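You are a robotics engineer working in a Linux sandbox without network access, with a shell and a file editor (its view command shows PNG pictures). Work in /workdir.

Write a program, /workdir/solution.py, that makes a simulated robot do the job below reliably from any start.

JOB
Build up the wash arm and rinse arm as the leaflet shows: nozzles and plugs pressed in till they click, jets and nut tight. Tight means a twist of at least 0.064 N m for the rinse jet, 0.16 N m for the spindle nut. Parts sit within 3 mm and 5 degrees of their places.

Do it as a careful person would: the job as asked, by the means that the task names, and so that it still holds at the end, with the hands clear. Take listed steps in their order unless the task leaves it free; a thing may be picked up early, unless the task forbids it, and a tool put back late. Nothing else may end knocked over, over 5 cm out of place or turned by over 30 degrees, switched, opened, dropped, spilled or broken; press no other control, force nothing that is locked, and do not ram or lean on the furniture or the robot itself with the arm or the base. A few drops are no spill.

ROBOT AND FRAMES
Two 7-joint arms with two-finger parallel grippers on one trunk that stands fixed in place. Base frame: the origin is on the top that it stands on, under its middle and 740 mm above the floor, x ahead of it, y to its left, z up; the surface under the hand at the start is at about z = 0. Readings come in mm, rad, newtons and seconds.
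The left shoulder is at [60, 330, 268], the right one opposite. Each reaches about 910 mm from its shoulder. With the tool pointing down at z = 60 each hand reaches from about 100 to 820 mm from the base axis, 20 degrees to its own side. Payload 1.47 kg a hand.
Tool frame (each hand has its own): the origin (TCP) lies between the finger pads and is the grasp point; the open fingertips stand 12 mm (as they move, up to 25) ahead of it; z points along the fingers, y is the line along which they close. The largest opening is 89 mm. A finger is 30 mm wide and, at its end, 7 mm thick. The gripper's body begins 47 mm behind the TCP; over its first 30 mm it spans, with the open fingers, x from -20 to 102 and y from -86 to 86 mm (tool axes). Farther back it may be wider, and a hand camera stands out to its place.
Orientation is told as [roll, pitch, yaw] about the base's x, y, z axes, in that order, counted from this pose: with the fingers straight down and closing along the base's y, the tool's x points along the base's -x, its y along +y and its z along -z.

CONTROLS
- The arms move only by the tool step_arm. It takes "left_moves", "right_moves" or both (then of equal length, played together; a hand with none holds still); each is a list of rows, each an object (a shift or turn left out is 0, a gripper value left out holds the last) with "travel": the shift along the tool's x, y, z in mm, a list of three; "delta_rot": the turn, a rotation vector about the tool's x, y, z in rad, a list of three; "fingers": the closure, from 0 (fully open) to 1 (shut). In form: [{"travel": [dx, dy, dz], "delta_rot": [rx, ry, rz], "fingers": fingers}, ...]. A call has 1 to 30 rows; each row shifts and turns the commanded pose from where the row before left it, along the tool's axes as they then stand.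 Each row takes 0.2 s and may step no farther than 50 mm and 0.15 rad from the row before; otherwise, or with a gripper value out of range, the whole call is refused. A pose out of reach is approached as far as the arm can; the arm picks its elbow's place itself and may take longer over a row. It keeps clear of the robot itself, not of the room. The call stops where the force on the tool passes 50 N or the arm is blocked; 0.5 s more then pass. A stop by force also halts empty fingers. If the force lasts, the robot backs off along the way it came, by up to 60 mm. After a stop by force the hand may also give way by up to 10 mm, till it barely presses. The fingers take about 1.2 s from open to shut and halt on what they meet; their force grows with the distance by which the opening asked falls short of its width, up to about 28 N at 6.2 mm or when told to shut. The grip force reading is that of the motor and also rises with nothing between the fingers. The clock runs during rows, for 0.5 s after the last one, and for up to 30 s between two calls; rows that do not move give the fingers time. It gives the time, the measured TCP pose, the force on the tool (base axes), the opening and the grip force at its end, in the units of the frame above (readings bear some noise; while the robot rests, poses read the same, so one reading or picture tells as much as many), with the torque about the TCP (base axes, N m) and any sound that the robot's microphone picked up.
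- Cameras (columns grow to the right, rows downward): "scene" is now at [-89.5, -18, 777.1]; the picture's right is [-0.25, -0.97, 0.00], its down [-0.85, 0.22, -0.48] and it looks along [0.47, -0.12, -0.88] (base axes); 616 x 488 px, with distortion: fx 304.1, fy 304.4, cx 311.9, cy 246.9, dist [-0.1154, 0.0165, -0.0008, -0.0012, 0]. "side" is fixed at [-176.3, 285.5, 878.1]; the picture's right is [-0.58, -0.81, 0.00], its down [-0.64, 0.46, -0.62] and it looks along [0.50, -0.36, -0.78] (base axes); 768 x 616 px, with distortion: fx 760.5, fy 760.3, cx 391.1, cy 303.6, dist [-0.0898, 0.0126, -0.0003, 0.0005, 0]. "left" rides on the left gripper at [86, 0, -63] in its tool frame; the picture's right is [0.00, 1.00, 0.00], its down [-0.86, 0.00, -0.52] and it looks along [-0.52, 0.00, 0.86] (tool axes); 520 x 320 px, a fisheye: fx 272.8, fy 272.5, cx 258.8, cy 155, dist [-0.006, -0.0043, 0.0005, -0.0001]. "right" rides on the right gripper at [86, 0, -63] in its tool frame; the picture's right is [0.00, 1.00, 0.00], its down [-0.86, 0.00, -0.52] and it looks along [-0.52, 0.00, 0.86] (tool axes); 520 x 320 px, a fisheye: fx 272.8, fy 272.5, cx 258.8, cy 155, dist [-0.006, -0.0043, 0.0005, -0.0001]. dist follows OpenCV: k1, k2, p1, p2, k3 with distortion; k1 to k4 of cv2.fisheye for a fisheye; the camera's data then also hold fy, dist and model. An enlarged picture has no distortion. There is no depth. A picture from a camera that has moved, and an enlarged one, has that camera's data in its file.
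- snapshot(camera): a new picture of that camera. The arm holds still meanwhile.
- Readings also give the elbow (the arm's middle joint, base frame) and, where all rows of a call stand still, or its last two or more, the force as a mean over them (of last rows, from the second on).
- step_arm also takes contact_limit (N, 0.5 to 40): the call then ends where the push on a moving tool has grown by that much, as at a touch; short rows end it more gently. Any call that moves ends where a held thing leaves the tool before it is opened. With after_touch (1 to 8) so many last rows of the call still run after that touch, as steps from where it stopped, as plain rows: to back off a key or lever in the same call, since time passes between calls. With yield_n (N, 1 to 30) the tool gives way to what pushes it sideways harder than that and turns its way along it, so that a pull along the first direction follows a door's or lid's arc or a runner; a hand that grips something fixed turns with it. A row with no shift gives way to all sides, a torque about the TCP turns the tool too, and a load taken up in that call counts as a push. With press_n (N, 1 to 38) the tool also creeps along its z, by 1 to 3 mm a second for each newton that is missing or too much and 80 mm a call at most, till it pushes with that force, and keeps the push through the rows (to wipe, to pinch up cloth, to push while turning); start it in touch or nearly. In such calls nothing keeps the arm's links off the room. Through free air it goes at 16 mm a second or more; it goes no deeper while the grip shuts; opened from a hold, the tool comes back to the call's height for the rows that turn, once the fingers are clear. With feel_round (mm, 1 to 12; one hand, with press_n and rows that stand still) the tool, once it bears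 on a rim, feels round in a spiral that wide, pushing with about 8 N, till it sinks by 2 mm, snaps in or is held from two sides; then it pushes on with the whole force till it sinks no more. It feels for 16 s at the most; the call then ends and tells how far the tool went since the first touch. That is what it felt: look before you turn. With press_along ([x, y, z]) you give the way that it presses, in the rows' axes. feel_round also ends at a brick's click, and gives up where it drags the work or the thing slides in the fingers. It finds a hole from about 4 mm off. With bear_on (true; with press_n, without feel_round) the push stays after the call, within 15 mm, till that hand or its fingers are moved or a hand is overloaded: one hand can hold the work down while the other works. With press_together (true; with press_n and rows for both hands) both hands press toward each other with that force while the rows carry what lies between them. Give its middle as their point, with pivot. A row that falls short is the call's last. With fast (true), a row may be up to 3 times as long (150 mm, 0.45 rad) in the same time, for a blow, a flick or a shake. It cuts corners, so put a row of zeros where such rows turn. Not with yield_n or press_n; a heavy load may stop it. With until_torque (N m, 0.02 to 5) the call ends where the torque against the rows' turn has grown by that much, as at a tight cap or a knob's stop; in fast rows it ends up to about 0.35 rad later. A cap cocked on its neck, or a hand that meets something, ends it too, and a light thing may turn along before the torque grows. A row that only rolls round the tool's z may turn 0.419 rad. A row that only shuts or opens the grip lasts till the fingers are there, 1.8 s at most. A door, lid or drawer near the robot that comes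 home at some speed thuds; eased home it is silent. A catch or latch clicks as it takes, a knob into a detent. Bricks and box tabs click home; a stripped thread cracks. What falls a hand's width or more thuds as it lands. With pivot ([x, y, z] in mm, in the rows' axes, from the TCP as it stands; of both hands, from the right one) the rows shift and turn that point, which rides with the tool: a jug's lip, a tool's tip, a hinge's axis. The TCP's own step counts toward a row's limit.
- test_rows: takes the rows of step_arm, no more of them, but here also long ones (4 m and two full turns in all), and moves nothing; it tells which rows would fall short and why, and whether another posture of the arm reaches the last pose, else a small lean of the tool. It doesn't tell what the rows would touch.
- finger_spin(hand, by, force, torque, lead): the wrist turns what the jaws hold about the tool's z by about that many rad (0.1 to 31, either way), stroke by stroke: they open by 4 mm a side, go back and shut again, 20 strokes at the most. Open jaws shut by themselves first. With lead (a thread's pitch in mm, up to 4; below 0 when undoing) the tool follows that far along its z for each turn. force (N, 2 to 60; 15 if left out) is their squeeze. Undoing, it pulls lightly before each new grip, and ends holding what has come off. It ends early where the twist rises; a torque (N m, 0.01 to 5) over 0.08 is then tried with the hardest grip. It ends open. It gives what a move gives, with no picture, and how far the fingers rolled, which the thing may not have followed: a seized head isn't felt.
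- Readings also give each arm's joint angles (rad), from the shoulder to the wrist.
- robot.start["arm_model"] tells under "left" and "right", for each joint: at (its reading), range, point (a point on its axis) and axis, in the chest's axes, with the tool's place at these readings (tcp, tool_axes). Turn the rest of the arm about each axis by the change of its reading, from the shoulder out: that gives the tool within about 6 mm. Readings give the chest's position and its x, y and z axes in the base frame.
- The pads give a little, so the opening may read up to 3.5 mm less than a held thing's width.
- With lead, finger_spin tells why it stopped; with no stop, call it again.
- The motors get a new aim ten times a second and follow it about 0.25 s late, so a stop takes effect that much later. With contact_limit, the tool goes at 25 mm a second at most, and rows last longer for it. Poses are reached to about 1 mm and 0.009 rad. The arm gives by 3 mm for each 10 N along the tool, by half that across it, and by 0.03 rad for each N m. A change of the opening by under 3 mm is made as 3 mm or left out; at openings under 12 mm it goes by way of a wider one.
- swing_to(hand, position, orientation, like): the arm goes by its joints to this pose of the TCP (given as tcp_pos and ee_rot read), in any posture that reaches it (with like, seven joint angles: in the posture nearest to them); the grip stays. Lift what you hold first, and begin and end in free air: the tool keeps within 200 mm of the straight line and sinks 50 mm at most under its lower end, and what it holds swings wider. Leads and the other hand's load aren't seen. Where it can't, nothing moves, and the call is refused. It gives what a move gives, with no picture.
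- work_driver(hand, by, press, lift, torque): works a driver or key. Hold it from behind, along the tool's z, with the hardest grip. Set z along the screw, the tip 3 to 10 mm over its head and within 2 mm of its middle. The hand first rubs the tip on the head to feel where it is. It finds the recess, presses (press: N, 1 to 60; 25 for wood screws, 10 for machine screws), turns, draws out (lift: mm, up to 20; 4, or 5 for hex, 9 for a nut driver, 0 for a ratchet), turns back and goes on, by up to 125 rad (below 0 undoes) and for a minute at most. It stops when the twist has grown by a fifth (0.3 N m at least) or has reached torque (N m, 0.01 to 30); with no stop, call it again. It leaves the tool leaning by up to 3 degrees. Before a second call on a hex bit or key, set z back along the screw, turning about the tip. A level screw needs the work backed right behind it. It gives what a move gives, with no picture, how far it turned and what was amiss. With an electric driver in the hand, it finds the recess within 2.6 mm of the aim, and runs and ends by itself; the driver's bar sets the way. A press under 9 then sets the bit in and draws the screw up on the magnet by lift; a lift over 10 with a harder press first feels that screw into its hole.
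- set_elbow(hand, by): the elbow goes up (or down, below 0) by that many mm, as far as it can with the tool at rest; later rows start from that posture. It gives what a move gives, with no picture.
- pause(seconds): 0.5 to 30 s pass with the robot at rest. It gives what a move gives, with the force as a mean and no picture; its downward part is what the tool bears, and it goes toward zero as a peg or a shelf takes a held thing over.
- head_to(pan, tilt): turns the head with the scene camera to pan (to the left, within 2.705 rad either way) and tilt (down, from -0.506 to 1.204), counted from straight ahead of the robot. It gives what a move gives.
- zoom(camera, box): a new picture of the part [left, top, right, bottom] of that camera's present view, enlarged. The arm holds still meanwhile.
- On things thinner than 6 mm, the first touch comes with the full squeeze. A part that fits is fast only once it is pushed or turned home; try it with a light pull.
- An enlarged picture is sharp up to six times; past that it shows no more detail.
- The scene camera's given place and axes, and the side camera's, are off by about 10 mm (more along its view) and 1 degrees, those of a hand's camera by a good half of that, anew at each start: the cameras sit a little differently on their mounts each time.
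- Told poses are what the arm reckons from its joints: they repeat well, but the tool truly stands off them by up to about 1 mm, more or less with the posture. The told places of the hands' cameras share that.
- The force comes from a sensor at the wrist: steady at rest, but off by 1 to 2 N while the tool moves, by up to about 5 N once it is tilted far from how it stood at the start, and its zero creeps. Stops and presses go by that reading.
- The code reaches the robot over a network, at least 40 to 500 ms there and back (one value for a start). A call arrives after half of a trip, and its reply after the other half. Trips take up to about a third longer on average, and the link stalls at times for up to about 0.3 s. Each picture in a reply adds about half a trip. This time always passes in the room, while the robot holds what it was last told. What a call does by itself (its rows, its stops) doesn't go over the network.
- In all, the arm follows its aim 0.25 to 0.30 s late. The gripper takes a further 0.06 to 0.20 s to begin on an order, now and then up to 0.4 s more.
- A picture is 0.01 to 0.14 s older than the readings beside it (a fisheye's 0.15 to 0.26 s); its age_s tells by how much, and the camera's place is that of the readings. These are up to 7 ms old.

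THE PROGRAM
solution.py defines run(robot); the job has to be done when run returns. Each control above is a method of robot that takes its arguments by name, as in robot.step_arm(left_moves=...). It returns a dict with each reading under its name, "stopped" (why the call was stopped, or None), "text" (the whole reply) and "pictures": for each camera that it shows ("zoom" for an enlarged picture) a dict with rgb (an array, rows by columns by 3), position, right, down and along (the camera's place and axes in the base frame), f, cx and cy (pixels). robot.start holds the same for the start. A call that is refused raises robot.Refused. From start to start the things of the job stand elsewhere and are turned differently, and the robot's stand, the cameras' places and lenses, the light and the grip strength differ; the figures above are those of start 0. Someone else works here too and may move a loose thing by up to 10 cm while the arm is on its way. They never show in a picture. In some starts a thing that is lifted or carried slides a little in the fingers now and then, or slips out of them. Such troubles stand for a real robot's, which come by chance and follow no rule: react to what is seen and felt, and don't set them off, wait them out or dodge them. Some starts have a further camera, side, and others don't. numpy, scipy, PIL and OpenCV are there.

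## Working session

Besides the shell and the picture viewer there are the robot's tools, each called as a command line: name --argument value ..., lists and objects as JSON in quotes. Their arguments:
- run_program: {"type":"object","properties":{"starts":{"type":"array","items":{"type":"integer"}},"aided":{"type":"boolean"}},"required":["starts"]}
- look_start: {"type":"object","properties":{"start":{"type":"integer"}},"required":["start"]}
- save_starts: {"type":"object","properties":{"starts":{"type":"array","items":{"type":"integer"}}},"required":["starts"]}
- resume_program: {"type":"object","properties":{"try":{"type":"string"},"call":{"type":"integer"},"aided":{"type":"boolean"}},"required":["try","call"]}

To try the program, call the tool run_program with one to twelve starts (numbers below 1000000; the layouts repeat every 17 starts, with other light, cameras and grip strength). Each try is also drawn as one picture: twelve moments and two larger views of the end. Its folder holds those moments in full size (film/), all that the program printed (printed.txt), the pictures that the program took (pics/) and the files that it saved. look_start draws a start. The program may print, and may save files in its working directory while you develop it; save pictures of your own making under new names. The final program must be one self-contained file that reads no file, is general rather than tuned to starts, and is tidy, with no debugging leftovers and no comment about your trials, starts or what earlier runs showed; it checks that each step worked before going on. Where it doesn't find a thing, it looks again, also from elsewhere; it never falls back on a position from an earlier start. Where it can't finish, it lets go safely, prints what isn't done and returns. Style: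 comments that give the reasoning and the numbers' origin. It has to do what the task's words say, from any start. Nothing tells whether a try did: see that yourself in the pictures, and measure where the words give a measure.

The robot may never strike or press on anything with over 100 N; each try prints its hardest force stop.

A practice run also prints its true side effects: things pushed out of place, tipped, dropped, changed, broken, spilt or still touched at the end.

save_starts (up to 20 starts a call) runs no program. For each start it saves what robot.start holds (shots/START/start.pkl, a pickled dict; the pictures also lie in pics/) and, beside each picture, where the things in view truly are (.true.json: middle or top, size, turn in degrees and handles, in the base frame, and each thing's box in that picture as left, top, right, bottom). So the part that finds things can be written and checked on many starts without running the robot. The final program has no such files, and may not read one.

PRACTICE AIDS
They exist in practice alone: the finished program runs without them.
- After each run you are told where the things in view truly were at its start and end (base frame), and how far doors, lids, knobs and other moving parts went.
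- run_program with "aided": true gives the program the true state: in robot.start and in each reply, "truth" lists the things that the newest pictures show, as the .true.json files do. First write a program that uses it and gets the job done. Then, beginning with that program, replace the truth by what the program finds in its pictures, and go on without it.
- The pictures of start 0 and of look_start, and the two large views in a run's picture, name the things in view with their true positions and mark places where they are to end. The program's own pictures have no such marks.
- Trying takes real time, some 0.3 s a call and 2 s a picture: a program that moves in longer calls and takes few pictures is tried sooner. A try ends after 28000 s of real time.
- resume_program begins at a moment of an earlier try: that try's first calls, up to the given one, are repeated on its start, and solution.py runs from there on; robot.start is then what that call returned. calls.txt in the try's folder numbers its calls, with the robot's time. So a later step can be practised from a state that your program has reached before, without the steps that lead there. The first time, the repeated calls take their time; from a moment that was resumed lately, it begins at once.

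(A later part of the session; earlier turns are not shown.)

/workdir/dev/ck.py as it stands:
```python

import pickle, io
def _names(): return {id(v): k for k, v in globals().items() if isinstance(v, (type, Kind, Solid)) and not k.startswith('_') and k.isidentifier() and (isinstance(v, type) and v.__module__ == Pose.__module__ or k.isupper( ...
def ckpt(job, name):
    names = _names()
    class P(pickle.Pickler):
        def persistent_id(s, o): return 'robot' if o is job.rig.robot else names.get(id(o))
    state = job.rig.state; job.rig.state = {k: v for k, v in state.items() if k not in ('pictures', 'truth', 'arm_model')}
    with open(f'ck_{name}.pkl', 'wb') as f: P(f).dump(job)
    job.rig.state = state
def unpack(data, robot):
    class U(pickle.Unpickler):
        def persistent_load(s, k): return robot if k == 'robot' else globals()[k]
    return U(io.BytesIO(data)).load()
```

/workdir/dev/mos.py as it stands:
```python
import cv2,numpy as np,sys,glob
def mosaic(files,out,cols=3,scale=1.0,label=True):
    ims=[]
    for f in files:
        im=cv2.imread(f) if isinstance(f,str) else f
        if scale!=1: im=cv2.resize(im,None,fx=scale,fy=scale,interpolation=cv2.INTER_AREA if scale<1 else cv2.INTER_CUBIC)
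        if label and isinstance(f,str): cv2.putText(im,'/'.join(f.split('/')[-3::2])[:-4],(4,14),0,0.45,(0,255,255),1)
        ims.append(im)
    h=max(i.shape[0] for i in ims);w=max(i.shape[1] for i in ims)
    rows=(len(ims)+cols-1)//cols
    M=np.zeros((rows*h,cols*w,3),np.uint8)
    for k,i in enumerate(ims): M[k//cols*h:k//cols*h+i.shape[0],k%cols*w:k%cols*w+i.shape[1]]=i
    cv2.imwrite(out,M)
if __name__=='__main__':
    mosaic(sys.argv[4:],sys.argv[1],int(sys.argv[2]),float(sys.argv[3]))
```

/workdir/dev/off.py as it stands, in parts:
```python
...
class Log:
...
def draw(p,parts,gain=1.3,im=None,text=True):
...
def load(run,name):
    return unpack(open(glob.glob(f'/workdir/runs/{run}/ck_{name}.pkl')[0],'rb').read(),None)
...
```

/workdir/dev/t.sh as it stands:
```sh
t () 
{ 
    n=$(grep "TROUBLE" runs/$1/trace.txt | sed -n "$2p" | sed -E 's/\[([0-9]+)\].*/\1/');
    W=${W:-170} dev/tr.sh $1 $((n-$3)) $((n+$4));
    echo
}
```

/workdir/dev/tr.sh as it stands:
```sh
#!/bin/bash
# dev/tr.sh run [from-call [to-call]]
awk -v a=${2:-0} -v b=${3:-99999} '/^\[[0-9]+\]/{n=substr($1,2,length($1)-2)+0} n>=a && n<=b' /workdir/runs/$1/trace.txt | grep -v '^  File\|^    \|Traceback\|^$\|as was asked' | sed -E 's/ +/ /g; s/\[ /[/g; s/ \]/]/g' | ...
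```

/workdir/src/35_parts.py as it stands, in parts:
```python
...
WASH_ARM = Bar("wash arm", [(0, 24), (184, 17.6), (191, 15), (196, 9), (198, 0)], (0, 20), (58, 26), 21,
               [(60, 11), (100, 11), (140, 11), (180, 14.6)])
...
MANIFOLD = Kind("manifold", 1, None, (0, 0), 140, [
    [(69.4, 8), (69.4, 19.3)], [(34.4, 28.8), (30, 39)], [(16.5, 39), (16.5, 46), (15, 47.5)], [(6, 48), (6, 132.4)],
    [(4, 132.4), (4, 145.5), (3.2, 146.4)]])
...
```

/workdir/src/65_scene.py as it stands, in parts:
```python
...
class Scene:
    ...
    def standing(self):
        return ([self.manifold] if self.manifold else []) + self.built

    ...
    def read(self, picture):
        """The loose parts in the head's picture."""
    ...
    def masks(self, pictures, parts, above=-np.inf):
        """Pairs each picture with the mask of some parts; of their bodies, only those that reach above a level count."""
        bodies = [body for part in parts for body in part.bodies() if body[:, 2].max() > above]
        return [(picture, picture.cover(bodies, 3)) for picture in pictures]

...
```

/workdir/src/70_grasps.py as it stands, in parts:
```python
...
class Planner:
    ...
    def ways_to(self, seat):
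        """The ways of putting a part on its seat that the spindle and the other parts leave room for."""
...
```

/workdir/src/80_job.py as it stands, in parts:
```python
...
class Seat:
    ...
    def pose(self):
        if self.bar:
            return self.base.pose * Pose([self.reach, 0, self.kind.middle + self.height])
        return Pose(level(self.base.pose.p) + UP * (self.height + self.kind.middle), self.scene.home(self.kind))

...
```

```bash
cd /workdir && cat > /tmp/a.py <<'E'
exec(open('/workdir/dev/off.py').read())
ims=[]
for run,ck,i,k in (('030_start3','t763',116,WASH_ARM),('030_start9','t817',109,WASH_ARM),('030_start4','t950',132,WASH_ARM),('030_start0','t1113',158,MANIFOLD),('030_start5','t697',106,None),('030_start3','t546',90,0),('030_start5','t579',90,0),('030_start15','t1285',192,0)):
    L=Log(run); job=load(run,ck); p=L[i]; S=job.scene
    part=[q for q in S.standing() if q.kind is k][0] if k else S.built[-1]
    others=[o for o in S.loose+(S.built if part in S.built else S.standing()) if o is not part]
    (_,m),=S.masks([p],others,part.pose.p[2]+1)
    im=draw(p,[part] if k!=0 else [],1.1,text=False); im[m>0]=im[m>0]//2+np.array([0,0,60],np.uint8); ims.append(cv2.resize(im,(390,390),interpolation=cv2.INTER_AREA))
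cv2.imwrite('/tmp/v.png',np.vstack([np.hstack(ims[:4]),np.hstack(ims[4:])]))
job=load('030_start3','t1109'); seat=[s for s in job.seats if not s.done][0]
print(seat,job.planner.ways_to(seat),[ (p,p.close) for p in job.scene.built])
E
python3 /tmp/a.py
```

```text
wash nozzle at -60 mm [] [(seal[368.6   0.9  43. ] t0 a0 s0.97, True), (thrust[368.6   0.9  52. ] t0 a120 s0.97, True), (wash[369.1  -1.   69.3] t0 a89 s0.66?, False), (bush[368.6   0.9  86.5] t0 a-30 s0.87, True), (nozzle[370.   59.   81.9] t0 a-1 s0.79, True), (nozzle[370.7  99.   81.8] t0 a59 s0.78, True), (nozzle[371.3 139.   81.7] t0 a-91 s0.97, True)]
```

View /tmp/v.png

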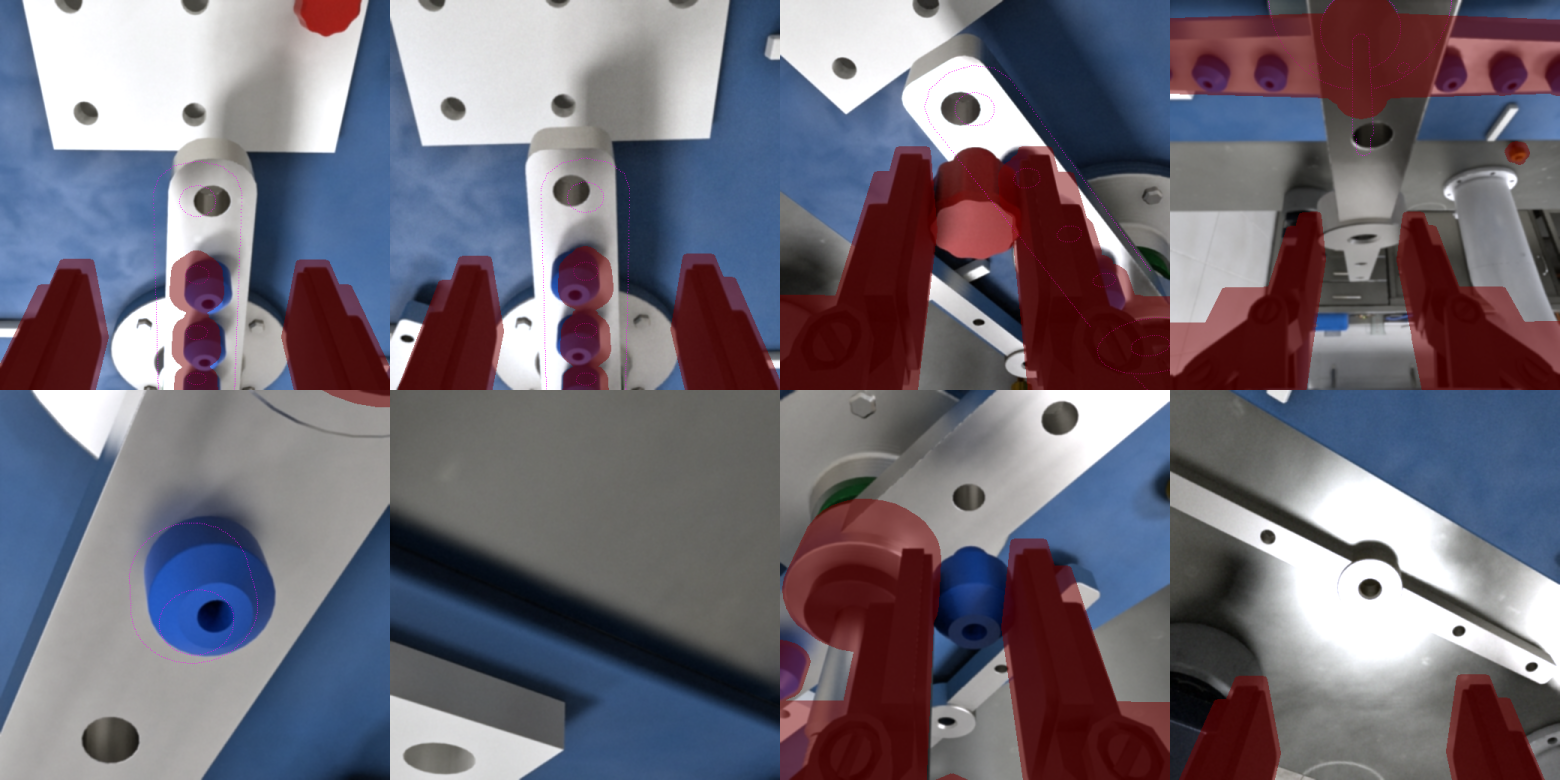

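```bash
cd /workdir && cat > /tmp/a.py <<'E'
exec(open('/workdir/dev/off.py').read())
M=pickle.load(open('/workdir/runs/030_start2/moves.pkl','rb'))
last=None
for m in M:
    t=m[3].get('truth')
    if 'time_s' in m[3]: T=m[3]['time_s']
    if t:
        for th in t if isinstance(t,list) else t['things']:
            if th['name']=='wash nozzle' and th['middle'][1]>330:
                s=str(np.round(th['middle']))
                if s!=last: print(m[0],round(T),s,th.get('size'),th.get('turn')); last=s
E
python3 /tmp/a.py | awk 'NR<6 || NR%6==0' | head -20; grep -o "nozzle\[2[0-9.]* *5[0-9.]* *[0-9. ]*\] t[0-9]* a[-0-9]* s[0-9.?]*" runs/030_start2/trace.txt | sort | uniq -c | head; grep -n "inspect \[2[0-9.]* *5" runs/030_start2/trace.txt | head -3; . dev/t.sh;  t 030_start15 3 45 45 | grep -v "swing\|refit manifold.*pic -1"
```

```text
      6 nozzle[258.6 538.1  10.4] t90 a32 s0.00?
      2 nozzle[258.6 538.1  10.4] t90 a32 s0.98?
      4 nozzle[258.6 538.2  10.4] t90 a29 s0.00?
      2 nozzle[258.6 538.2  10.4] t90 a29 s1.00?
      1 nozzle[258.7 538.2  10.4] t90 a29 s0.00?
      2 nozzle[258.7 538.2  10.4] t90 a29 s0.99?
      4 nozzle[258.7 538.2  10.4] t90 a30 s0.00?
      2 nozzle[258.7 538.2  10.4] t90 a30 s0.99?
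      6 nozzle[260.4 539.7  10.4] t90 a-14 s0.00?
      2 nozzle[260.4 539.7  10.4] t90 a-14 s0.78?
232:[713] inspect [206.56 322.32  10.4 ] [nozzle[207.7 322.9  10.3] t90 a162 s0.95]
[1205] lower 90.5 -> 61.4 False [0.45 0.28 60.5] [-0.6 0.1 -2.]
[1206] lower 60.5 -> 48.4 False [0.65 0.48 49.1] [-0.4 -0.1 -1.8]
[1208] centre [4.37 -1.42] off [-0.82 0.57 49.1]
[1211] centre [3.21 -2.43] off [-0.85 0.19 49.1]
[1213] lower 49.2 -> 4 True [0.4 0.29 40.4] [-0.6 0. -1.8]
[1216] centre [3.39 -2.31] off [-0.04 0.32 43.8]
[1220] centre [3.25 -2.45] off [-0.07 -0.08 43.8]
[1222] lower 43.2 -> 4 False [-0.24 -0.14 4.1] [-0.7 0. -1.9]
[1223] lower 4.1 -> -5 True [0.46 0.46 0.8] [-0.7 -0.1 -1.6]
[1228] refit spacer[371.7 -0.3 99.] t0 a-60 s0.91 by [0.01 0.86 0.01] [0.91 -0.3 0.03] 0.85 pic 177
[1228] ===== rinse arm t 1869 real 2954 cpu 70 None
[1234] refit rinse[239.7 -80.6 22.6] t1 a90 s0.91? by [1.09 0.1 0.12] [-0.58 1.35 -0.22] 0.76 pic 178
[1234] take right rinse[240.8 -80.5 22.7] t3 a90 s0.76 lean 3.0 (0, 0, 42) spot [0. 0. 16.42] 54 1.27
[1238] refit rinse[240.8 -80.5 22.7] t3 a90 s0.76 by [-0.16 1.58 0.] [0.06 -0.06 0.16] 0.73 pic 180
[1240] touched False False 0.55 [-0.34 0.41 0.56]
[1242] grip 42.0 42 26.7 [-0.62 -0.4 -1.21]
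[1247] in hand [-0.39 0.02 0.16] [0. 0.04 -0.12] 0.64 w 42.0 pic 181
[1247] slid? [-0.39 0.02 0.16] [0. 0.04 -0.12] 0.69
[1247] refit manifold[371.7 -0.3 0.] t0 a0 s0.76 by [1.03 0.39 0.] [-0. -0. -0.42] 0.76 pic 181
[1249] lower 70.1 -> 45.4 False [-0.09 -0.02 45.18] [-0.7 -0.2 -3.8]
[1250] lower 45.2 -> 32.4 True [0.21 0.08 35.78] [-0.7 -0.2 -3.8]
[1250] TROUBLE rinse arm Trouble("the rinse arm doesn't go over the spindle's end") None
[1252] put down at [140.77 -75.76 9.]
[1255] in hand [-1.43 0.06 0.01] [0.01 -0.37 -0.05] 0.7 w 42.0 pic 182
[1255] slid? [-1.43 0.06 0.01] [0.01 -0.37 -0.05] 0.75
[1257] lower 69.5 -> 8 False [-0.07 0.36 7.48] [-0.7 0.6 -3.7]
[1258] lower 7.5 -> -6 True [0.03 0.86 -1.02] [-1.3 -0.4 -0.8]
[1263] refit rinse[140.8 -75.8 9.] t0 a-90 s0.76 by [0.02 2.11 -0.01] [0.3 -0.04 0.68] 0.67 pic 183
[1272] on seat? [-0.45 -1.12 -0.58] 0.22411529611345257 pic 184
[1279] survey manifold[372.7 0.1 0.] t0 a-0 s0.76 [rinse[137.1 -73.9 16.2] t1 a91 s0.56?, top[460.2 -350.6 3.9] t21 a-4 s0.94?, jet[357.8 -397.4 11.] t180 a-180 s0.88?, j
[1285] refit rinse[137.1 -73.9 16.2] t1 a91 s0.56? by [7.31 1.43 4.24] [-3.62 -1.11 3.72] 0.14 pic 192
[1285] TROUBLE rinse arm Trouble("the rinse arm isn't where it was seen") None
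[1295] survey manifold[372.7 0.1 0.] t0 a-0 s0.76 [rinse[137.1 -73.9 16.3] t1 a91 s0.57?, top[454.3 -346.9 11.9] t21 a-4 s0.95?, jet[357.7 -397.4 11.] t180 a-180 s0.88?, 
Traceback (most recent call last):
  File "/tmp/a.py", line 9, in <module>
    if th['name']=='wash nozzle' and th['middle'][1]>330:
                                     ~~^^^^^^^^^^
KeyError: 'middle'
```

```bash
cd /workdir && cat > dev/where.py <<'E'
# usage: dev/where.py run name [cond on p]
import pickle,sys,numpy as np
M=pickle.load(open(f'/workdir/runs/{sys.argv[1]}/moves.pkl','rb')); last={}; T=0
for m in M:
    t=m[3].get('truth'); T=m[3].get('time_s',T)
    for th in (t if isinstance(t,list) else t['things']) if t else []:
        p=th.get('middle',th.get('top'))
        if p is not None and sys.argv[2] in th['name'] and eval(sys.argv[3] if len(sys.argv)>3 else '1'):
            s=str(np.round(p))
            if s not in last: print(m[0],round(T),s,th.get('size'),th.get('turn')); last[s]=1
E
python3 dev/where.py 030_start2 nozzle 'p[1]>330' | head -30; python3 - <<'E'
import pickle
M=pickle.load(open('/workdir/runs/030_start2/moves.pkl','rb'))
print([m[3]['truth'] for m in M if m[3].get('truth')][3])
E
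grep survey runs/030_start2/trace.txt | head -3 | grep -o "nozzle\[[0-9. ]*\]" | tr '\n' ' '
```

```text
[{'name': 'arm manifold', 'centre': [320.0, -50.0, 77.0], 'size': [140.0, 140.0, 138.0], 'yaw': -90.0, 'tilt': 0, 'foot_top_z': [8.0, 146.0]}, {'name': 'seal ring', 'centre': [278.0, 71.0, 12.0], 'size': [54.0, 51.0, 8.0], 'yaw': -80.0, 'tilt': 0, 'foot_top_z': [8.0, 17.0]}, {'name': 'thrust washer', 'centre': [355.0, 75.0, 12.0], 'size': [46.0, 44.0, 8.0], 'yaw': 90.0, 'tilt': 0, 'foot_top_z': [8.0, 16.0]}, {'name': 'wash arm', 'centre': [445.0, 50.0, 29.0], 'size': [396.0, 58.0, 26.0], 'yaw': -90.0, 'tilt': 0, 'foot_top_z': [16.0, 42.0]}, {'name': 'bearing bush', 'centre': [265.0, -175.0, 24.0], 'size': [38.0, 36.0, 31.0], 'yaw': 90.0, 'tilt': 0, 'foot_top_z': [8.0, 39.0]}, {'name': 'spacer sleeve', 'centre': [207.0, 82.0, 16.0], 'size': [28.0, 27.0, 16.0], 'yaw': -113.0, 'tilt': 0, 'foot_top_z': [8.0, 24.0]}, {'name': 'rinse arm', 'centre': [190.0, -130.0, 25.0], 'size': [306.0, 42.0, 18.0], 'yaw': -90.0, 'tilt': 0, 'foot_top_z': [16.0, 34.0]}, {'name': 'top washer', 'centre': [396.0, -314.0, 12.0], 'size': [32.0, 30.0, 8.0], 'yaw': -26.0, 'tilt': 0, 'foot_top_z': [8.0, 16.0]}, {'name': 'wash nozzle', 'centre': [155.0, 121.0, 19.0], 'size': [21.0, 21.0, 26.0], 'yaw': 90.0, 'tilt': 90, 'foot_top_z': [8.0, 29.0]}, {'name': 'wash nozzle', 'centre': [272.0, 288.0, 19.0], 'size': [21.0, 21.0, 26.0], 'yaw': 75.0, 'tilt': 90, 'foot_top_z': [8.0, 29.0]}, {'name': 'wash nozzle', 'centre': [191.0, 173.0, 19.0], 'size': [21.0, 21.0, 26.0], 'yaw': -10.0, 'tilt': 90, 'foot_top_z': [8.0, 29.0]}, {'name': 'wash nozzle', 'centre': [118.0, 175.0, 10.0], 'size': [21.0, 21.0, 26.0], 'yaw': -138.0, 'tilt': 90, 'foot_top_z': [-5.0, 25.0]}, {'name': 'wash nozzle', 'centre': [310.0, 301.0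, 11.0], 'size': [21.0, 21.0, 26.0], 'yaw': -4.0, 'tilt': 90, 'foot_top_z': [0.0, 21.0]}, {'name': 'wash nozzle', 'centre': [210.0, 322.0, 11.0], 'size': [21.0, 21.0, 26.0], 'yaw': -18.0, 'tilt': 90, 'foot_top_z': [0.0, 21.0]}, {'name': 'end plug', 'centre': [372.0, 318.0, 13.0], 'size': [25.0, 25.0, 26.0], 'yaw': 57.0, 'tilt': 0, 'foot_top_z': [0.0, 26.0]}, {'name': 'end plug', 'centre': [214.0, 270.0, 21.0], 'size': [25.0, 25.0, 26.0], 'yaw': 55.0, 'tilt': 0, 'foot_top_z': [8.0, 34.0]}]
nozzle[306.5 301.   10.4] nozzle[118.  171.4  10.4] nozzle[277.5 289.7  10.4] nozzle[153.6 121.4  10.4] nozzle[189.8 175.   18.3] nozzle[206.6 322.3  10.4] nozzle[306.6 301.   10.4] nozzle[118.  171.4  10.4] nozzle[153.  124.2  10.4] nozzle[206.6 322.3  10.4] nozzle[194.8 174.1  18.4] nozzle[277.5 289.7  10.4] nozzle[306.5 301.   10.4] nozzle[395.8  60.3  18.2] nozzle[206.6 322.3  10.4] nozzle[277.5 289.7  10.4] 
```

```bash
cd /workdir && sed -i "s/th.get('middle',th.get('top'))/th['centre']/; s/th.get('size'),th.get('turn')/th['yaw'],th['tilt']/" dev/where.py; python3 dev/where.py 030_start2 nozzle 'p[1]>330' | head; . dev/t.sh; n=$(python3 dev/where.py 030_start2 nozzle 'p[1]>345' | head -1 | cut -d' ' -f1); W=200 dev/tr.sh 030_start2 $((n-45)) $((n+5)) | grep -v "swing \|survey"; t 030_start2 1 25 2;  t 030_start2 2 12 2; t 030_start4 1 14 2
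```

```text
97 123 [266. 438.  11.] 94.0 90
98 124 [261. 503.  11.] 94.0 90
99 125 [258. 541.   8.] -109.0 83
[55] bench [319.99 -49.91 0.] 6.498100302732013e-06 -0.125099951604966
[61] head [-2.86 22.24 -8.49] [1.42 0.51 1.92] 0.6897418031221236 [0.85 0.83 0.78]
[73] refit manifold[319.2 -50.1 0.] t0 a0 s0.80? by [1.75 0.38 0.] [-0.05 0.08 0.25] 0.59 pic 25
[73] ===== seal ring t 89 real 104 cpu 12 None
[84] inspect [277.39 70.64 12.] [seal[277.7 70.7 12.] t0 a0 s0.95]
[84] take left seal[277.7 70.7 12.] t0 a0 s0.95 lean 48.0 (-48, 0, 54) spot [-13. 0. 20.74] 66 3.03
[92] refit seal[277.7 70.7 12.] t0 a0 s0.95 by [0.13 0.26 -0.04] [-0.03 -0.01 0.17] 0.94 pic 29
[96] touched False False -0.23 [0.49 0.4 -0.24]
[98] grip 49.6 54 2.0 [0.35 -0.89 1.27]
[221] refit jet[465. -364.9 22.] t0 a-32 s0.72 by [0.09 -0.64 -0.] [-0.02 -0. 0.6] 0.84 pic 46
[232] refit wash[443. 49.8 32.4] t1 a90 s0.91? by [1.62 -0.18 -3.76] [-0.17 0.76 -0.2] 0.89 pic 47
[232] take left wash[444.7 49.6 28.7] t1 a90 s0.89 lean 40.0 (-40, 0, 58) spot [-7.5 0. 12.98] 70 1.83
[236] refit wash[444.7 49.6 28.7] t1 a90 s0.89 by [0.49 0.21 0.01] [0.01 0.05 -0.03] 0.93 pic 49
[241] touched False False 0.25 [0.56 -0.35 0.35]
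[243] grip 58.0 58 28.2 [-0.4 0.53 0.61]
[245] TROUBLE wash arm Dropped('stopped in row 3 (left hand): the held thing left the tool; the commanded pose is now the measured one') None

[616] touched False False 0.55 [0.42 0.02 0.45]
[618] grip 20.4 20.8 27.7 [0.04 0.08 0.16]
[620] take right wash[320.6 -49.3 69.3] t0 a91 s0.88 lean 0.0 (0, 0, 35.6) spot [-178. 0. 18.05] 55.6 1.85
[623] refit wash[320.6 -49.3 69.3] t0 a91 s0.88 by [-3.1 -1.18 0.07] [0.55 -0.2 0.38] 0.72 pic 96
[625] touched False False -0.26 [0.31 0.34 -0.26]
[627] grip 36.3 35.6 27.5 [0.62 -0.1 -0.04]
[627] swivel [-0.27 0.38 -0.1]
[628] TROUBLE wash nozzle at +140 mm Dropped('stopped in row 5 (left hand): the held thing left the tool; the commanded pose is now the measured one') None

[215] refit wash[442.8 49.6 33.] t1 a90 s0.92? by [2.27 0.58 -3.96] [-0.32 0.84 -0.46] 0.88 pic 46
[215] take left wash[445.1 50.2 29.1] t0 a90 s0.88 lean 40.0 (-40, 0, 58) spot [-7.5 0. 12.98] 70 1.83
[219] refit wash[445.1 50.2 29.1] t0 a90 s0.88 by [-0.02 -0.45 -0.01] [-0. 0.03 -0.05] 0.87 pic 48
[221] touched False False 0.37 [-0.17 0.09 0.37]
[223] grip 58.0 58 27.6 [-0.04 -0.36 0.73]
[225] TROUBLE wash arm Dropped('stopped in row 2 (left hand): the held thing left the tool; the commanded pose is now the measured one') None
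```

```bash
cd /workdir && ls && wc -l src/*.py && cat src/10_geometry.py src/20_arm.py src/30_bench.py
```

```text
dev
pics
runs
shots
solution.py
src
start0
   176 src/10_geometry.py
   145 src/20_arm.py
    19 src/30_bench.py
   183 src/35_parts.py
   311 src/40_motion.py
   300 src/50_vision.py
   164 src/60_looking.py
   211 src/65_scene.py
   260 src/70_grasps.py
   256 src/75_handling.py
   303 src/80_job.py
  2328 total
from functools import lru_cache
from itertools import islice

import cv2
import numpy as np
from scipy import fft, ndimage
from scipy.optimize import least_squares
from scipy.spatial.transform import Rotation

HANDS = ("left", "right")
OTHER = {"left": "right", "right": "left"}
UP = np.array([0.0, 0.0, 1.0])
TOOL_DOWN = np.diag([-1.0, 1.0, -1.0])


class Trouble(Exception):
    """A step didn't work out; it may be tried again after a fresh look."""


class NoWay(Trouble):
    """No posture or path was found; nothing has moved."""


class Dropped(Trouble):
    """A part has left the fingers."""


# ---------------------------------------------------------------- geometry

def norm(v):
    return np.linalg.norm(v, axis=-1)


def unit(v):
    v = np.asarray(v, float)
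    return v / np.maximum(norm(v), 1e-12)[..., None]


def level(v):
    return np.asarray(v) * [1.0, 1.0, 0.0]


def wrap(angle, period=2 * np.pi):
    return (angle + period / 2) % period - period / 2


def heading(v):
    return np.arctan2(v[1], v[0])


def toward(angle):
    return np.array([np.cos(angle), np.sin(angle), 0.0])


def angle_between(a, b):
    return np.arccos(np.clip(unit(a) @ unit(b), -1, 1))


def turn(vector):
    return cv2.Rodrigues(np.array(vector, float))[0]


def turn_of(matrix):
    return Rotation.from_matrix(matrix).as_rotvec()


def shortest_turn(a, b):
    """The least rotation that takes direction a to direction b."""
    axis = np.cross(unit(a), unit(b))
    if norm(axis) < 1e-9:
        axis = np.cross(a, np.eye(3)[np.argmin(np.abs(a))])
    return turn(unit(axis) * angle_between(a, b))


def about_z(a):
    c, s = np.cos(a), np.sin(a)
    m = np.zeros(np.shape(a) + (3, 3))
    m[..., 0, 0], m[..., 0, 1], m[..., 1, 0], m[..., 1, 1], m[..., 2, 2] = c, -s, s, c, 1
    return m


def about_y(a):
    c, s = np.cos(a), np.sin(a)
    m = np.zeros(np.shape(a) + (3, 3))
    m[..., 0, 0], m[..., 0, 2], m[..., 2, 0], m[..., 2, 2], m[..., 1, 1] = c, s, -s, c, 1
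    return m


def aim(yaw, pitch=0.0, roll=0.0):
    """Tool axes, from degrees. At 0 the fingers point down and the camera looks forward;
    a pitch above 0 swings the fingers forward and the camera down, one below 0 lifts the camera."""
    yaw, pitch, roll = np.radians([yaw, pitch, roll])
    return about_z(yaw) @ about_y(-pitch) @ turn([roll, 0, 0]) @ TOOL_DOWN


class Pose:
    """A place p and axes R (as columns). Calling it takes points from its frame to the outer one."""

    def __init__(self, p, R=None):
        self.p = np.array(p, float)
        self.R = np.eye(3) if R is None else np.array(R, float)

    def __call__(self, points):
        return np.asarray(points, float) @ self.R.T + self.p

    def __mul__(self, other):
        return Pose(self(other.p), self.R @ other.R)

    def __add__(self, shift):
        return Pose(self.p + shift, self.R)

    def local(self, points):
        return (np.asarray(points, float) - self.p) @ self.R

    def inverse(self):
        return Pose(-self.R.T @ self.p, self.R.T)

    def turned(self, rotation, pivot):
        return Pose(pivot + rotation @ (self.p - pivot), rotation @ self.R)

    x = property(lambda self: self.R[:, 0])
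    y = property(lambda self: self.R[:, 1])
    z = property(lambda self: self.R[:, 2])


class Solid:
    """A box, or a cylinder along z, between the corners low and high in the frame of a pose."""

    def __init__(self, low, high, pose=None, cylinder=False):
        low, high = np.array(low, float), np.array(high, float)
        self.pose = (pose or Pose([0, 0, 0])) * Pose((low + high) / 2)
        self.half, self.cylinder = np.abs(high - low) / 2, cylinder

    def moved(self, pose):
        return Solid(-self.half, self.half, pose * self.pose, self.cylinder)

    def grown(self, margin):
        return Solid(-self.half - margin, self.half + margin, self.pose, self.cylinder)

    def distance(self, points):
        """Signed distance of points from the surface."""
        c = np.abs(self.pose.local(points))
        if self.cylinder:
            d = [np.hypot(c[..., 0], c[..., 1]) - self.half[0], c[..., 2] - self.half[2]]
        else:
            d = [c[..., i] - self.half[i] for i in range(3)]
        return np.sqrt(sum(np.maximum(e, 0) ** 2 for e in d)) + np.minimum(np.maximum.reduce(d), 0)

    def skin(self, spacing):
        """Points all over the surface."""
        grid = np.stack(np.meshgrid(*[np.linspace(-1, 1, 2 + int(2 * h / spacing)) for h in self.half]), -1).reshape(-1, 3)
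        grid = grid[np.abs(grid).max(1) > 0.999]
        if self.cylinder:
            grid[:, :2] = unit(grid[:, :2]) * np.abs(grid[:, :2]).max(1, keepdims=True)
        return self.pose(grid * self.half)


BALL = unit(Solid([-1, -1, -1], [1, 1, 1]).skin(0.9))      # points all over a ball of radius 1


def cylinder(radius, low, high, pose=None):
    return Solid([-radius, -radius, low], [radius, radius, high], pose, True)


def apart(points, solids, least):
    """Whether all points are at least so far from all solids."""
    points = points.reshape(-1, 3)
    low, high = points.min(0) - least, points.max(0) + least
    for solid in solids:
        reach = np.abs(solid.pose.R) @ solid.half
        if (solid.pose.p - reach < high).all() and (solid.pose.p + reach > low).all():
            near = points[points[:, 2] < solid.pose.p[2] + reach[2] + least]
            if solid.distance(near).min() < least:
                return False
    return True


# ---------------------------------------------------------------- the arms' build

# Offsets from joint to joint, and on to the TCP, with all joints at 0: start["arm_model"] folded back
# to that posture. The joints turn about z and y by turns; the left arm mirrors the right one.
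SHOULDER = {"left": np.array([60.0, 330.0, 268.0]), "right": np.array([60.0, -330.0, 268.0])}
MIRROR = {"left": -1.0, "right": 1.0}
LINK = np.array([[0, 0, 0], [0, 0, 293], [52.5, 0, 0], [-77.5, 0, 342.5], [0, 0, 0], [-76, 0, 97], [0, 0, 149.8]])
JOINT_LOW = np.array([-3.054, -2.024, -3.054, -0.052, -3.054, -1.658, -3.054])
JOINT_HIGH = np.array([3.054, 2.059, 3.054, 3.159, 3.054, 3.106, 3.054])
HALF_TURN = np.diag([-1.0, -1.0, 1.0])

# Balls that cover the links as the head camera shows them: link, centre from that link's joint, radius.
ARM_BALLS = np.array([
    [0, 0, 0, -240, 62], [0, 0, 0, -180, 55], [0, 0, 0, -120, 52], [0, 0, 0, -60, 52], [0, 0, -35, 0, 54],
    [0, 0, 20, 0, 52], [1, 0, 85, 0, 52], [1, 0, 95, 60, 46], [1, 0, 80, 120, 48], [1, 0, 15, 135, 50],
    [1, 0, 0, 190, 48], [2, 0, 0, -55, 48], [2, 35, 5, -15, 54], [2, 52, -30, 0, 48], [3, 0, -80, 0, 56],
    [3, -40, -82, 40, 48], [3, -75, -65, 80, 46], [3, -77, -5, 80, 48], [3, -77, 0, 135, 46], [3, -77, 0, 185, 46],
    [4, 0, -5, -115, 46], [4, 0, -55, -85, 36], [4, 0, -65, -40, 34], [4, 0, -55, 0, 42], [5, 0, 0, 0, 46],
    [5, -40, 0, 0, 46], [5, -76, 0, -20, 46], [5, -76, 0, 25, 44], [5, -76, 0, 70, 42]])

FULL_OPENING = 88.7
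FINGER_HALF = 15.0      # half a finger's width
CAMERA_AT = np.array([86.0, 0.0, -63.0])
CAMERA_AXES = np.array([[0, -0.856, -0.517], [1, 0, 0], [0, -0.517, 0.856]])


def tip_depth(opening):
    """How far the fingertips stand ahead of the TCP, measured by touching the table."""
    return float(np.interp(opening, [30, 40, 55, 70, 80, 88.7], [25.0, 24.2, 22.1, 19.0, 15.9, 12.2]))


def finger_solids(opening):
    """Pad, back plate and knuckle of each finger in the tool frame, as the other hand's camera shows them."""
    tip, y = tip_depth(opening), opening / 2
    return [Solid([-wide, side * (y + inner), tip - back], [wide, side * (y + outer), tip - front])
            for side in (1, -1)
            for wide, inner, outer, front, back in ((FINGER_HALF, 0, 7, 0, 42), (11, 7, 12, 5, 42), (15, 0, 26, 40, 75),
                                                    (8, 26, 43, 48, 100))]


# The gripper's body, the box on its back, the camera and its bracket.
BODY_SOLIDS = [Solid([-22, -50, -80], [30, 50, -47]), Solid([-30, -50, -115], [34, 50, -80]), cylinder(44, -160, -115),
               Solid([-58, -22, -122], [-30, 22, -79]), Solid([72, -15, -100], [111, 15, -63]),
               Solid([30, -8, -128], [84, 8, -86])]


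@lru_cache
def hand_skin(opening):
    """Points all over the hand. All but the fingers' ends are given 3 mm more: they are less well known,
    and swing farther when the tool leans a little."""
    fingers = finger_solids(opening)
    return np.concatenate([s.skin(4) if i % 4 < 2 else s.grown(3).skin(7) for i, s in enumerate(fingers)]
                          + [s.grown(3).skin(9) for s in BODY_SOLIDS])


def hand_balls(opening):
    """A coarse cover of the hand (x, y, z, radius in the tool frame) for moves through free air."""
    tip, y = tip_depth(opening), opening / 2
    balls = [[0, 0, -125, 48], [-42, 0, -100, 30], [92, 0, -81, 27], [55, 0, -107, 22]]
    for side in (1, -1):
        balls += [[3, side * 20, -75, 40], [0, side * (y + 4), tip - 12, 20], [0, side * (y + 10), tip - 42, 24],
                  [0, side * (y + 26), tip - 72, 28]]
    return np.array(balls, float)


def chain(hand, q):
    """The axes of the seven links, and the places of the seven joints and the TCP, for postures q[..., 7]."""
    q = np.asarray(q, float)
    axes, places = [], [np.broadcast_to(SHOULDER[hand], q.shape[:-1] + (3,))]
    for i in range(7):
        step = about_y(q[..., i]) if i % 2 else about_z(MIRROR[hand] * q[..., i])
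        axes.append(axes[-1] @ step if i else step)
        places.append(places[-1] + axes[-1] @ LINK[i])
    return np.stack(axes, -3), np.stack(places, -2)


def tool_pose(hand, q):
    axes, places = chain(hand, q)
    return Pose(places[7], axes[6] @ HALF_TURN)


def jacobian(hand, q):
    axes, places = chain(hand, q)
    a = np.stack([axes[..., i, :, 1] if i % 2 else MIRROR[hand] * axes[..., i, :, 2] for i in range(7)], -2)
    shift = np.cross(a, places[..., 7:, :] - places[..., :7, :]) / 1000
    return np.swapaxes(np.concatenate([shift, a], -1), -1, -2)


def joint_room(q):
    return np.minimum(q - JOINT_LOW, JOINT_HIGH - q).min(-1)


def postures(hand, pose, count=120):
    """The postures that reach a tool pose. With the last joint stepped through its range the wrist's place
    is known; its distance from the shoulder gives the elbow's angle, and the other joints follow."""
    m = MIRROR[hand]
    q7 = np.linspace(JOINT_LOW[6], JOINT_HIGH[6], count)
    R6 = pose.R @ HALF_TURN @ about_z(-m * q7)
    wrist = pose.p - R6 @ (LINK[5] + LINK[6]) - SHOULDER[hand]
    upper, fore = LINK[1] + LINK[2], LINK[3]
    a, b = norm(upper), norm(fore)
    found = []
    with np.errstate(invalid="ignore", divide="ignore"):
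        q4 = (np.arctan2(upper[0], upper[2]) - np.arctan2(fore[0], fore[2])
              + np.arccos((norm(wrist) ** 2 - a * a - b * b) / (2 * a * b)))
        e = about_y(-q4) @ upper + fore
        g = np.einsum("nji,nj->ni", R6, wrist)
        first = np.arcsin(-g[:, 1] / e[:, 0])
        for q5 in (first, wrap(np.pi - first)):
            q6 = wrap(np.arctan2(e[:, 0] * np.cos(q5), e[:, 2]) - np.arctan2(g[:, 0], g[:, 2]))
            R3 = R6 @ about_y(-q6) @ about_z(-q5) @ about_y(-q4)
            for s in (1, -1):
                q1 = np.arctan2(s * R3[:, 1, 2], s * R3[:, 0, 2])
                q3 = np.arctan2(s * R3[:, 2, 1], -s * R3[:, 2, 0])
                q2 = s * np.arccos(R3[:, 2, 2].clip(-1, 1))
                found.append(np.stack([m * q1, q2, m * q3, q4, m * q5, q6, q7], 1))
        q = np.concatenate(found)
        return q[joint_room(q) > 0.12]


def follow(hand, q, goal):
    """The postures that step_arm goes through on a straight move: it takes the least joint motion.
    None where the move would run into a joint's end or out of reach."""
    start = tool_pose(hand, q)
    shift, twist = goal.p - start.p, turn_of(goal.R @ start.R.T)
    steps = 1 + int(max(norm(shift) / 15, norm(twist) / 0.06))
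    path = [np.array(q, float)]
    for share in np.r_[np.arange(1, steps + 1) / steps, 1]:
        now, J = tool_pose(hand, path[-1]), jacobian(hand, path[-1])
        error = np.r_[(start.p + share * shift - now.p) / 1000, turn_of(turn(share * twist) @ start.R @ now.R.T)]
        path.append(path[-1] + J.T @ np.linalg.solve(J @ J.T + 1e-5 * np.eye(6), error))
    path = np.array(path)
    smooth = np.abs(np.diff(path, axis=0)).max() < 0.25 and norm(tool_pose(hand, path[-1]).p - goal.p) < 1
    return path if smooth and joint_room(path).min() > min(0.06, joint_room(path[0]) - 0.005) else None


def arm_balls(hand, q, tool_balls):
    """Centres [..., n, 3] and radii [n] of the balls that cover an arm and what is fixed to its tool."""
    axes, places = chain(hand, q)
    link = ARM_BALLS[:, 0]
    arm = places[..., link, :] + (axes[..., link, :, :] @ (ARM_BALLS[:, 1:4] * [1, MIRROR[hand], 1])[..., None])[..., 0]
    tool = places[..., 7:, :] + tool_balls[:, :3] @ np.swapaxes(axes[..., 6, :, :] @ HALF_TURN, -1, -2)
    return np.concatenate([arm, tool], -2), np.r_[ARM_BALLS[:, 4], tool_balls[:, 3]]


# ---------------------------------------------------------------- the bench

MAT_TOP, RACK_TOP, SOCKET_FLOOR = 8.0, 20.0, 10.0       # a part in a rack's hole sits with its lower end at the last
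CLUTTER_TOP = 44.0      # no loose part stands higher than this

# What is fixed, in the frame of the mat (origin on the table under its middle), measured in calibrated pictures.
MAT = Solid([-170, -340, 0], [170, 340, MAT_TOP])
RACKS = {"left": Solid([-80, 176, MAT_TOP], [70, 320, RACK_TOP]), "right": Solid([-80, -322, MAT_TOP], [15, -230, RACK_TOP])}
RESTS = [Solid([x - 31, y - 5, MAT_TOP], [x + 31, y + 5, 16]) for x, y in ((-130, 20), (-130, -180), (122, 218), (122, -18))]
TABLE = Solid([-900, -1500, -100], [900, 900, 0])
SURROUNDINGS = [
    Solid([-1500, 600, -100], [900, 900, 2000]),                                    # the wall on the left
    Solid([420, -1500, -100], [900, 900, 2000]),                                    # the wall ahead
    Solid([0, -225, -5], [200, 225, 315], Pose([188, 0, 0], about_y(0.52))),        # the leaflet on its stand
    Solid([-400, -1500, 0], [300, -630, 400])]                                      # the next work place
# The head's mast between the arms, in the base frame: the plate that sticks out ahead, the foot, the pole and the head.
MAST = [Solid([-160, -28, 106], [81, 28, 124]), cylinder(52, 0, 106), Solid([-220, -50, 0], [25, 50, 760]),
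        Solid([-260, -110, 700], [-20, 110, 950])]
```

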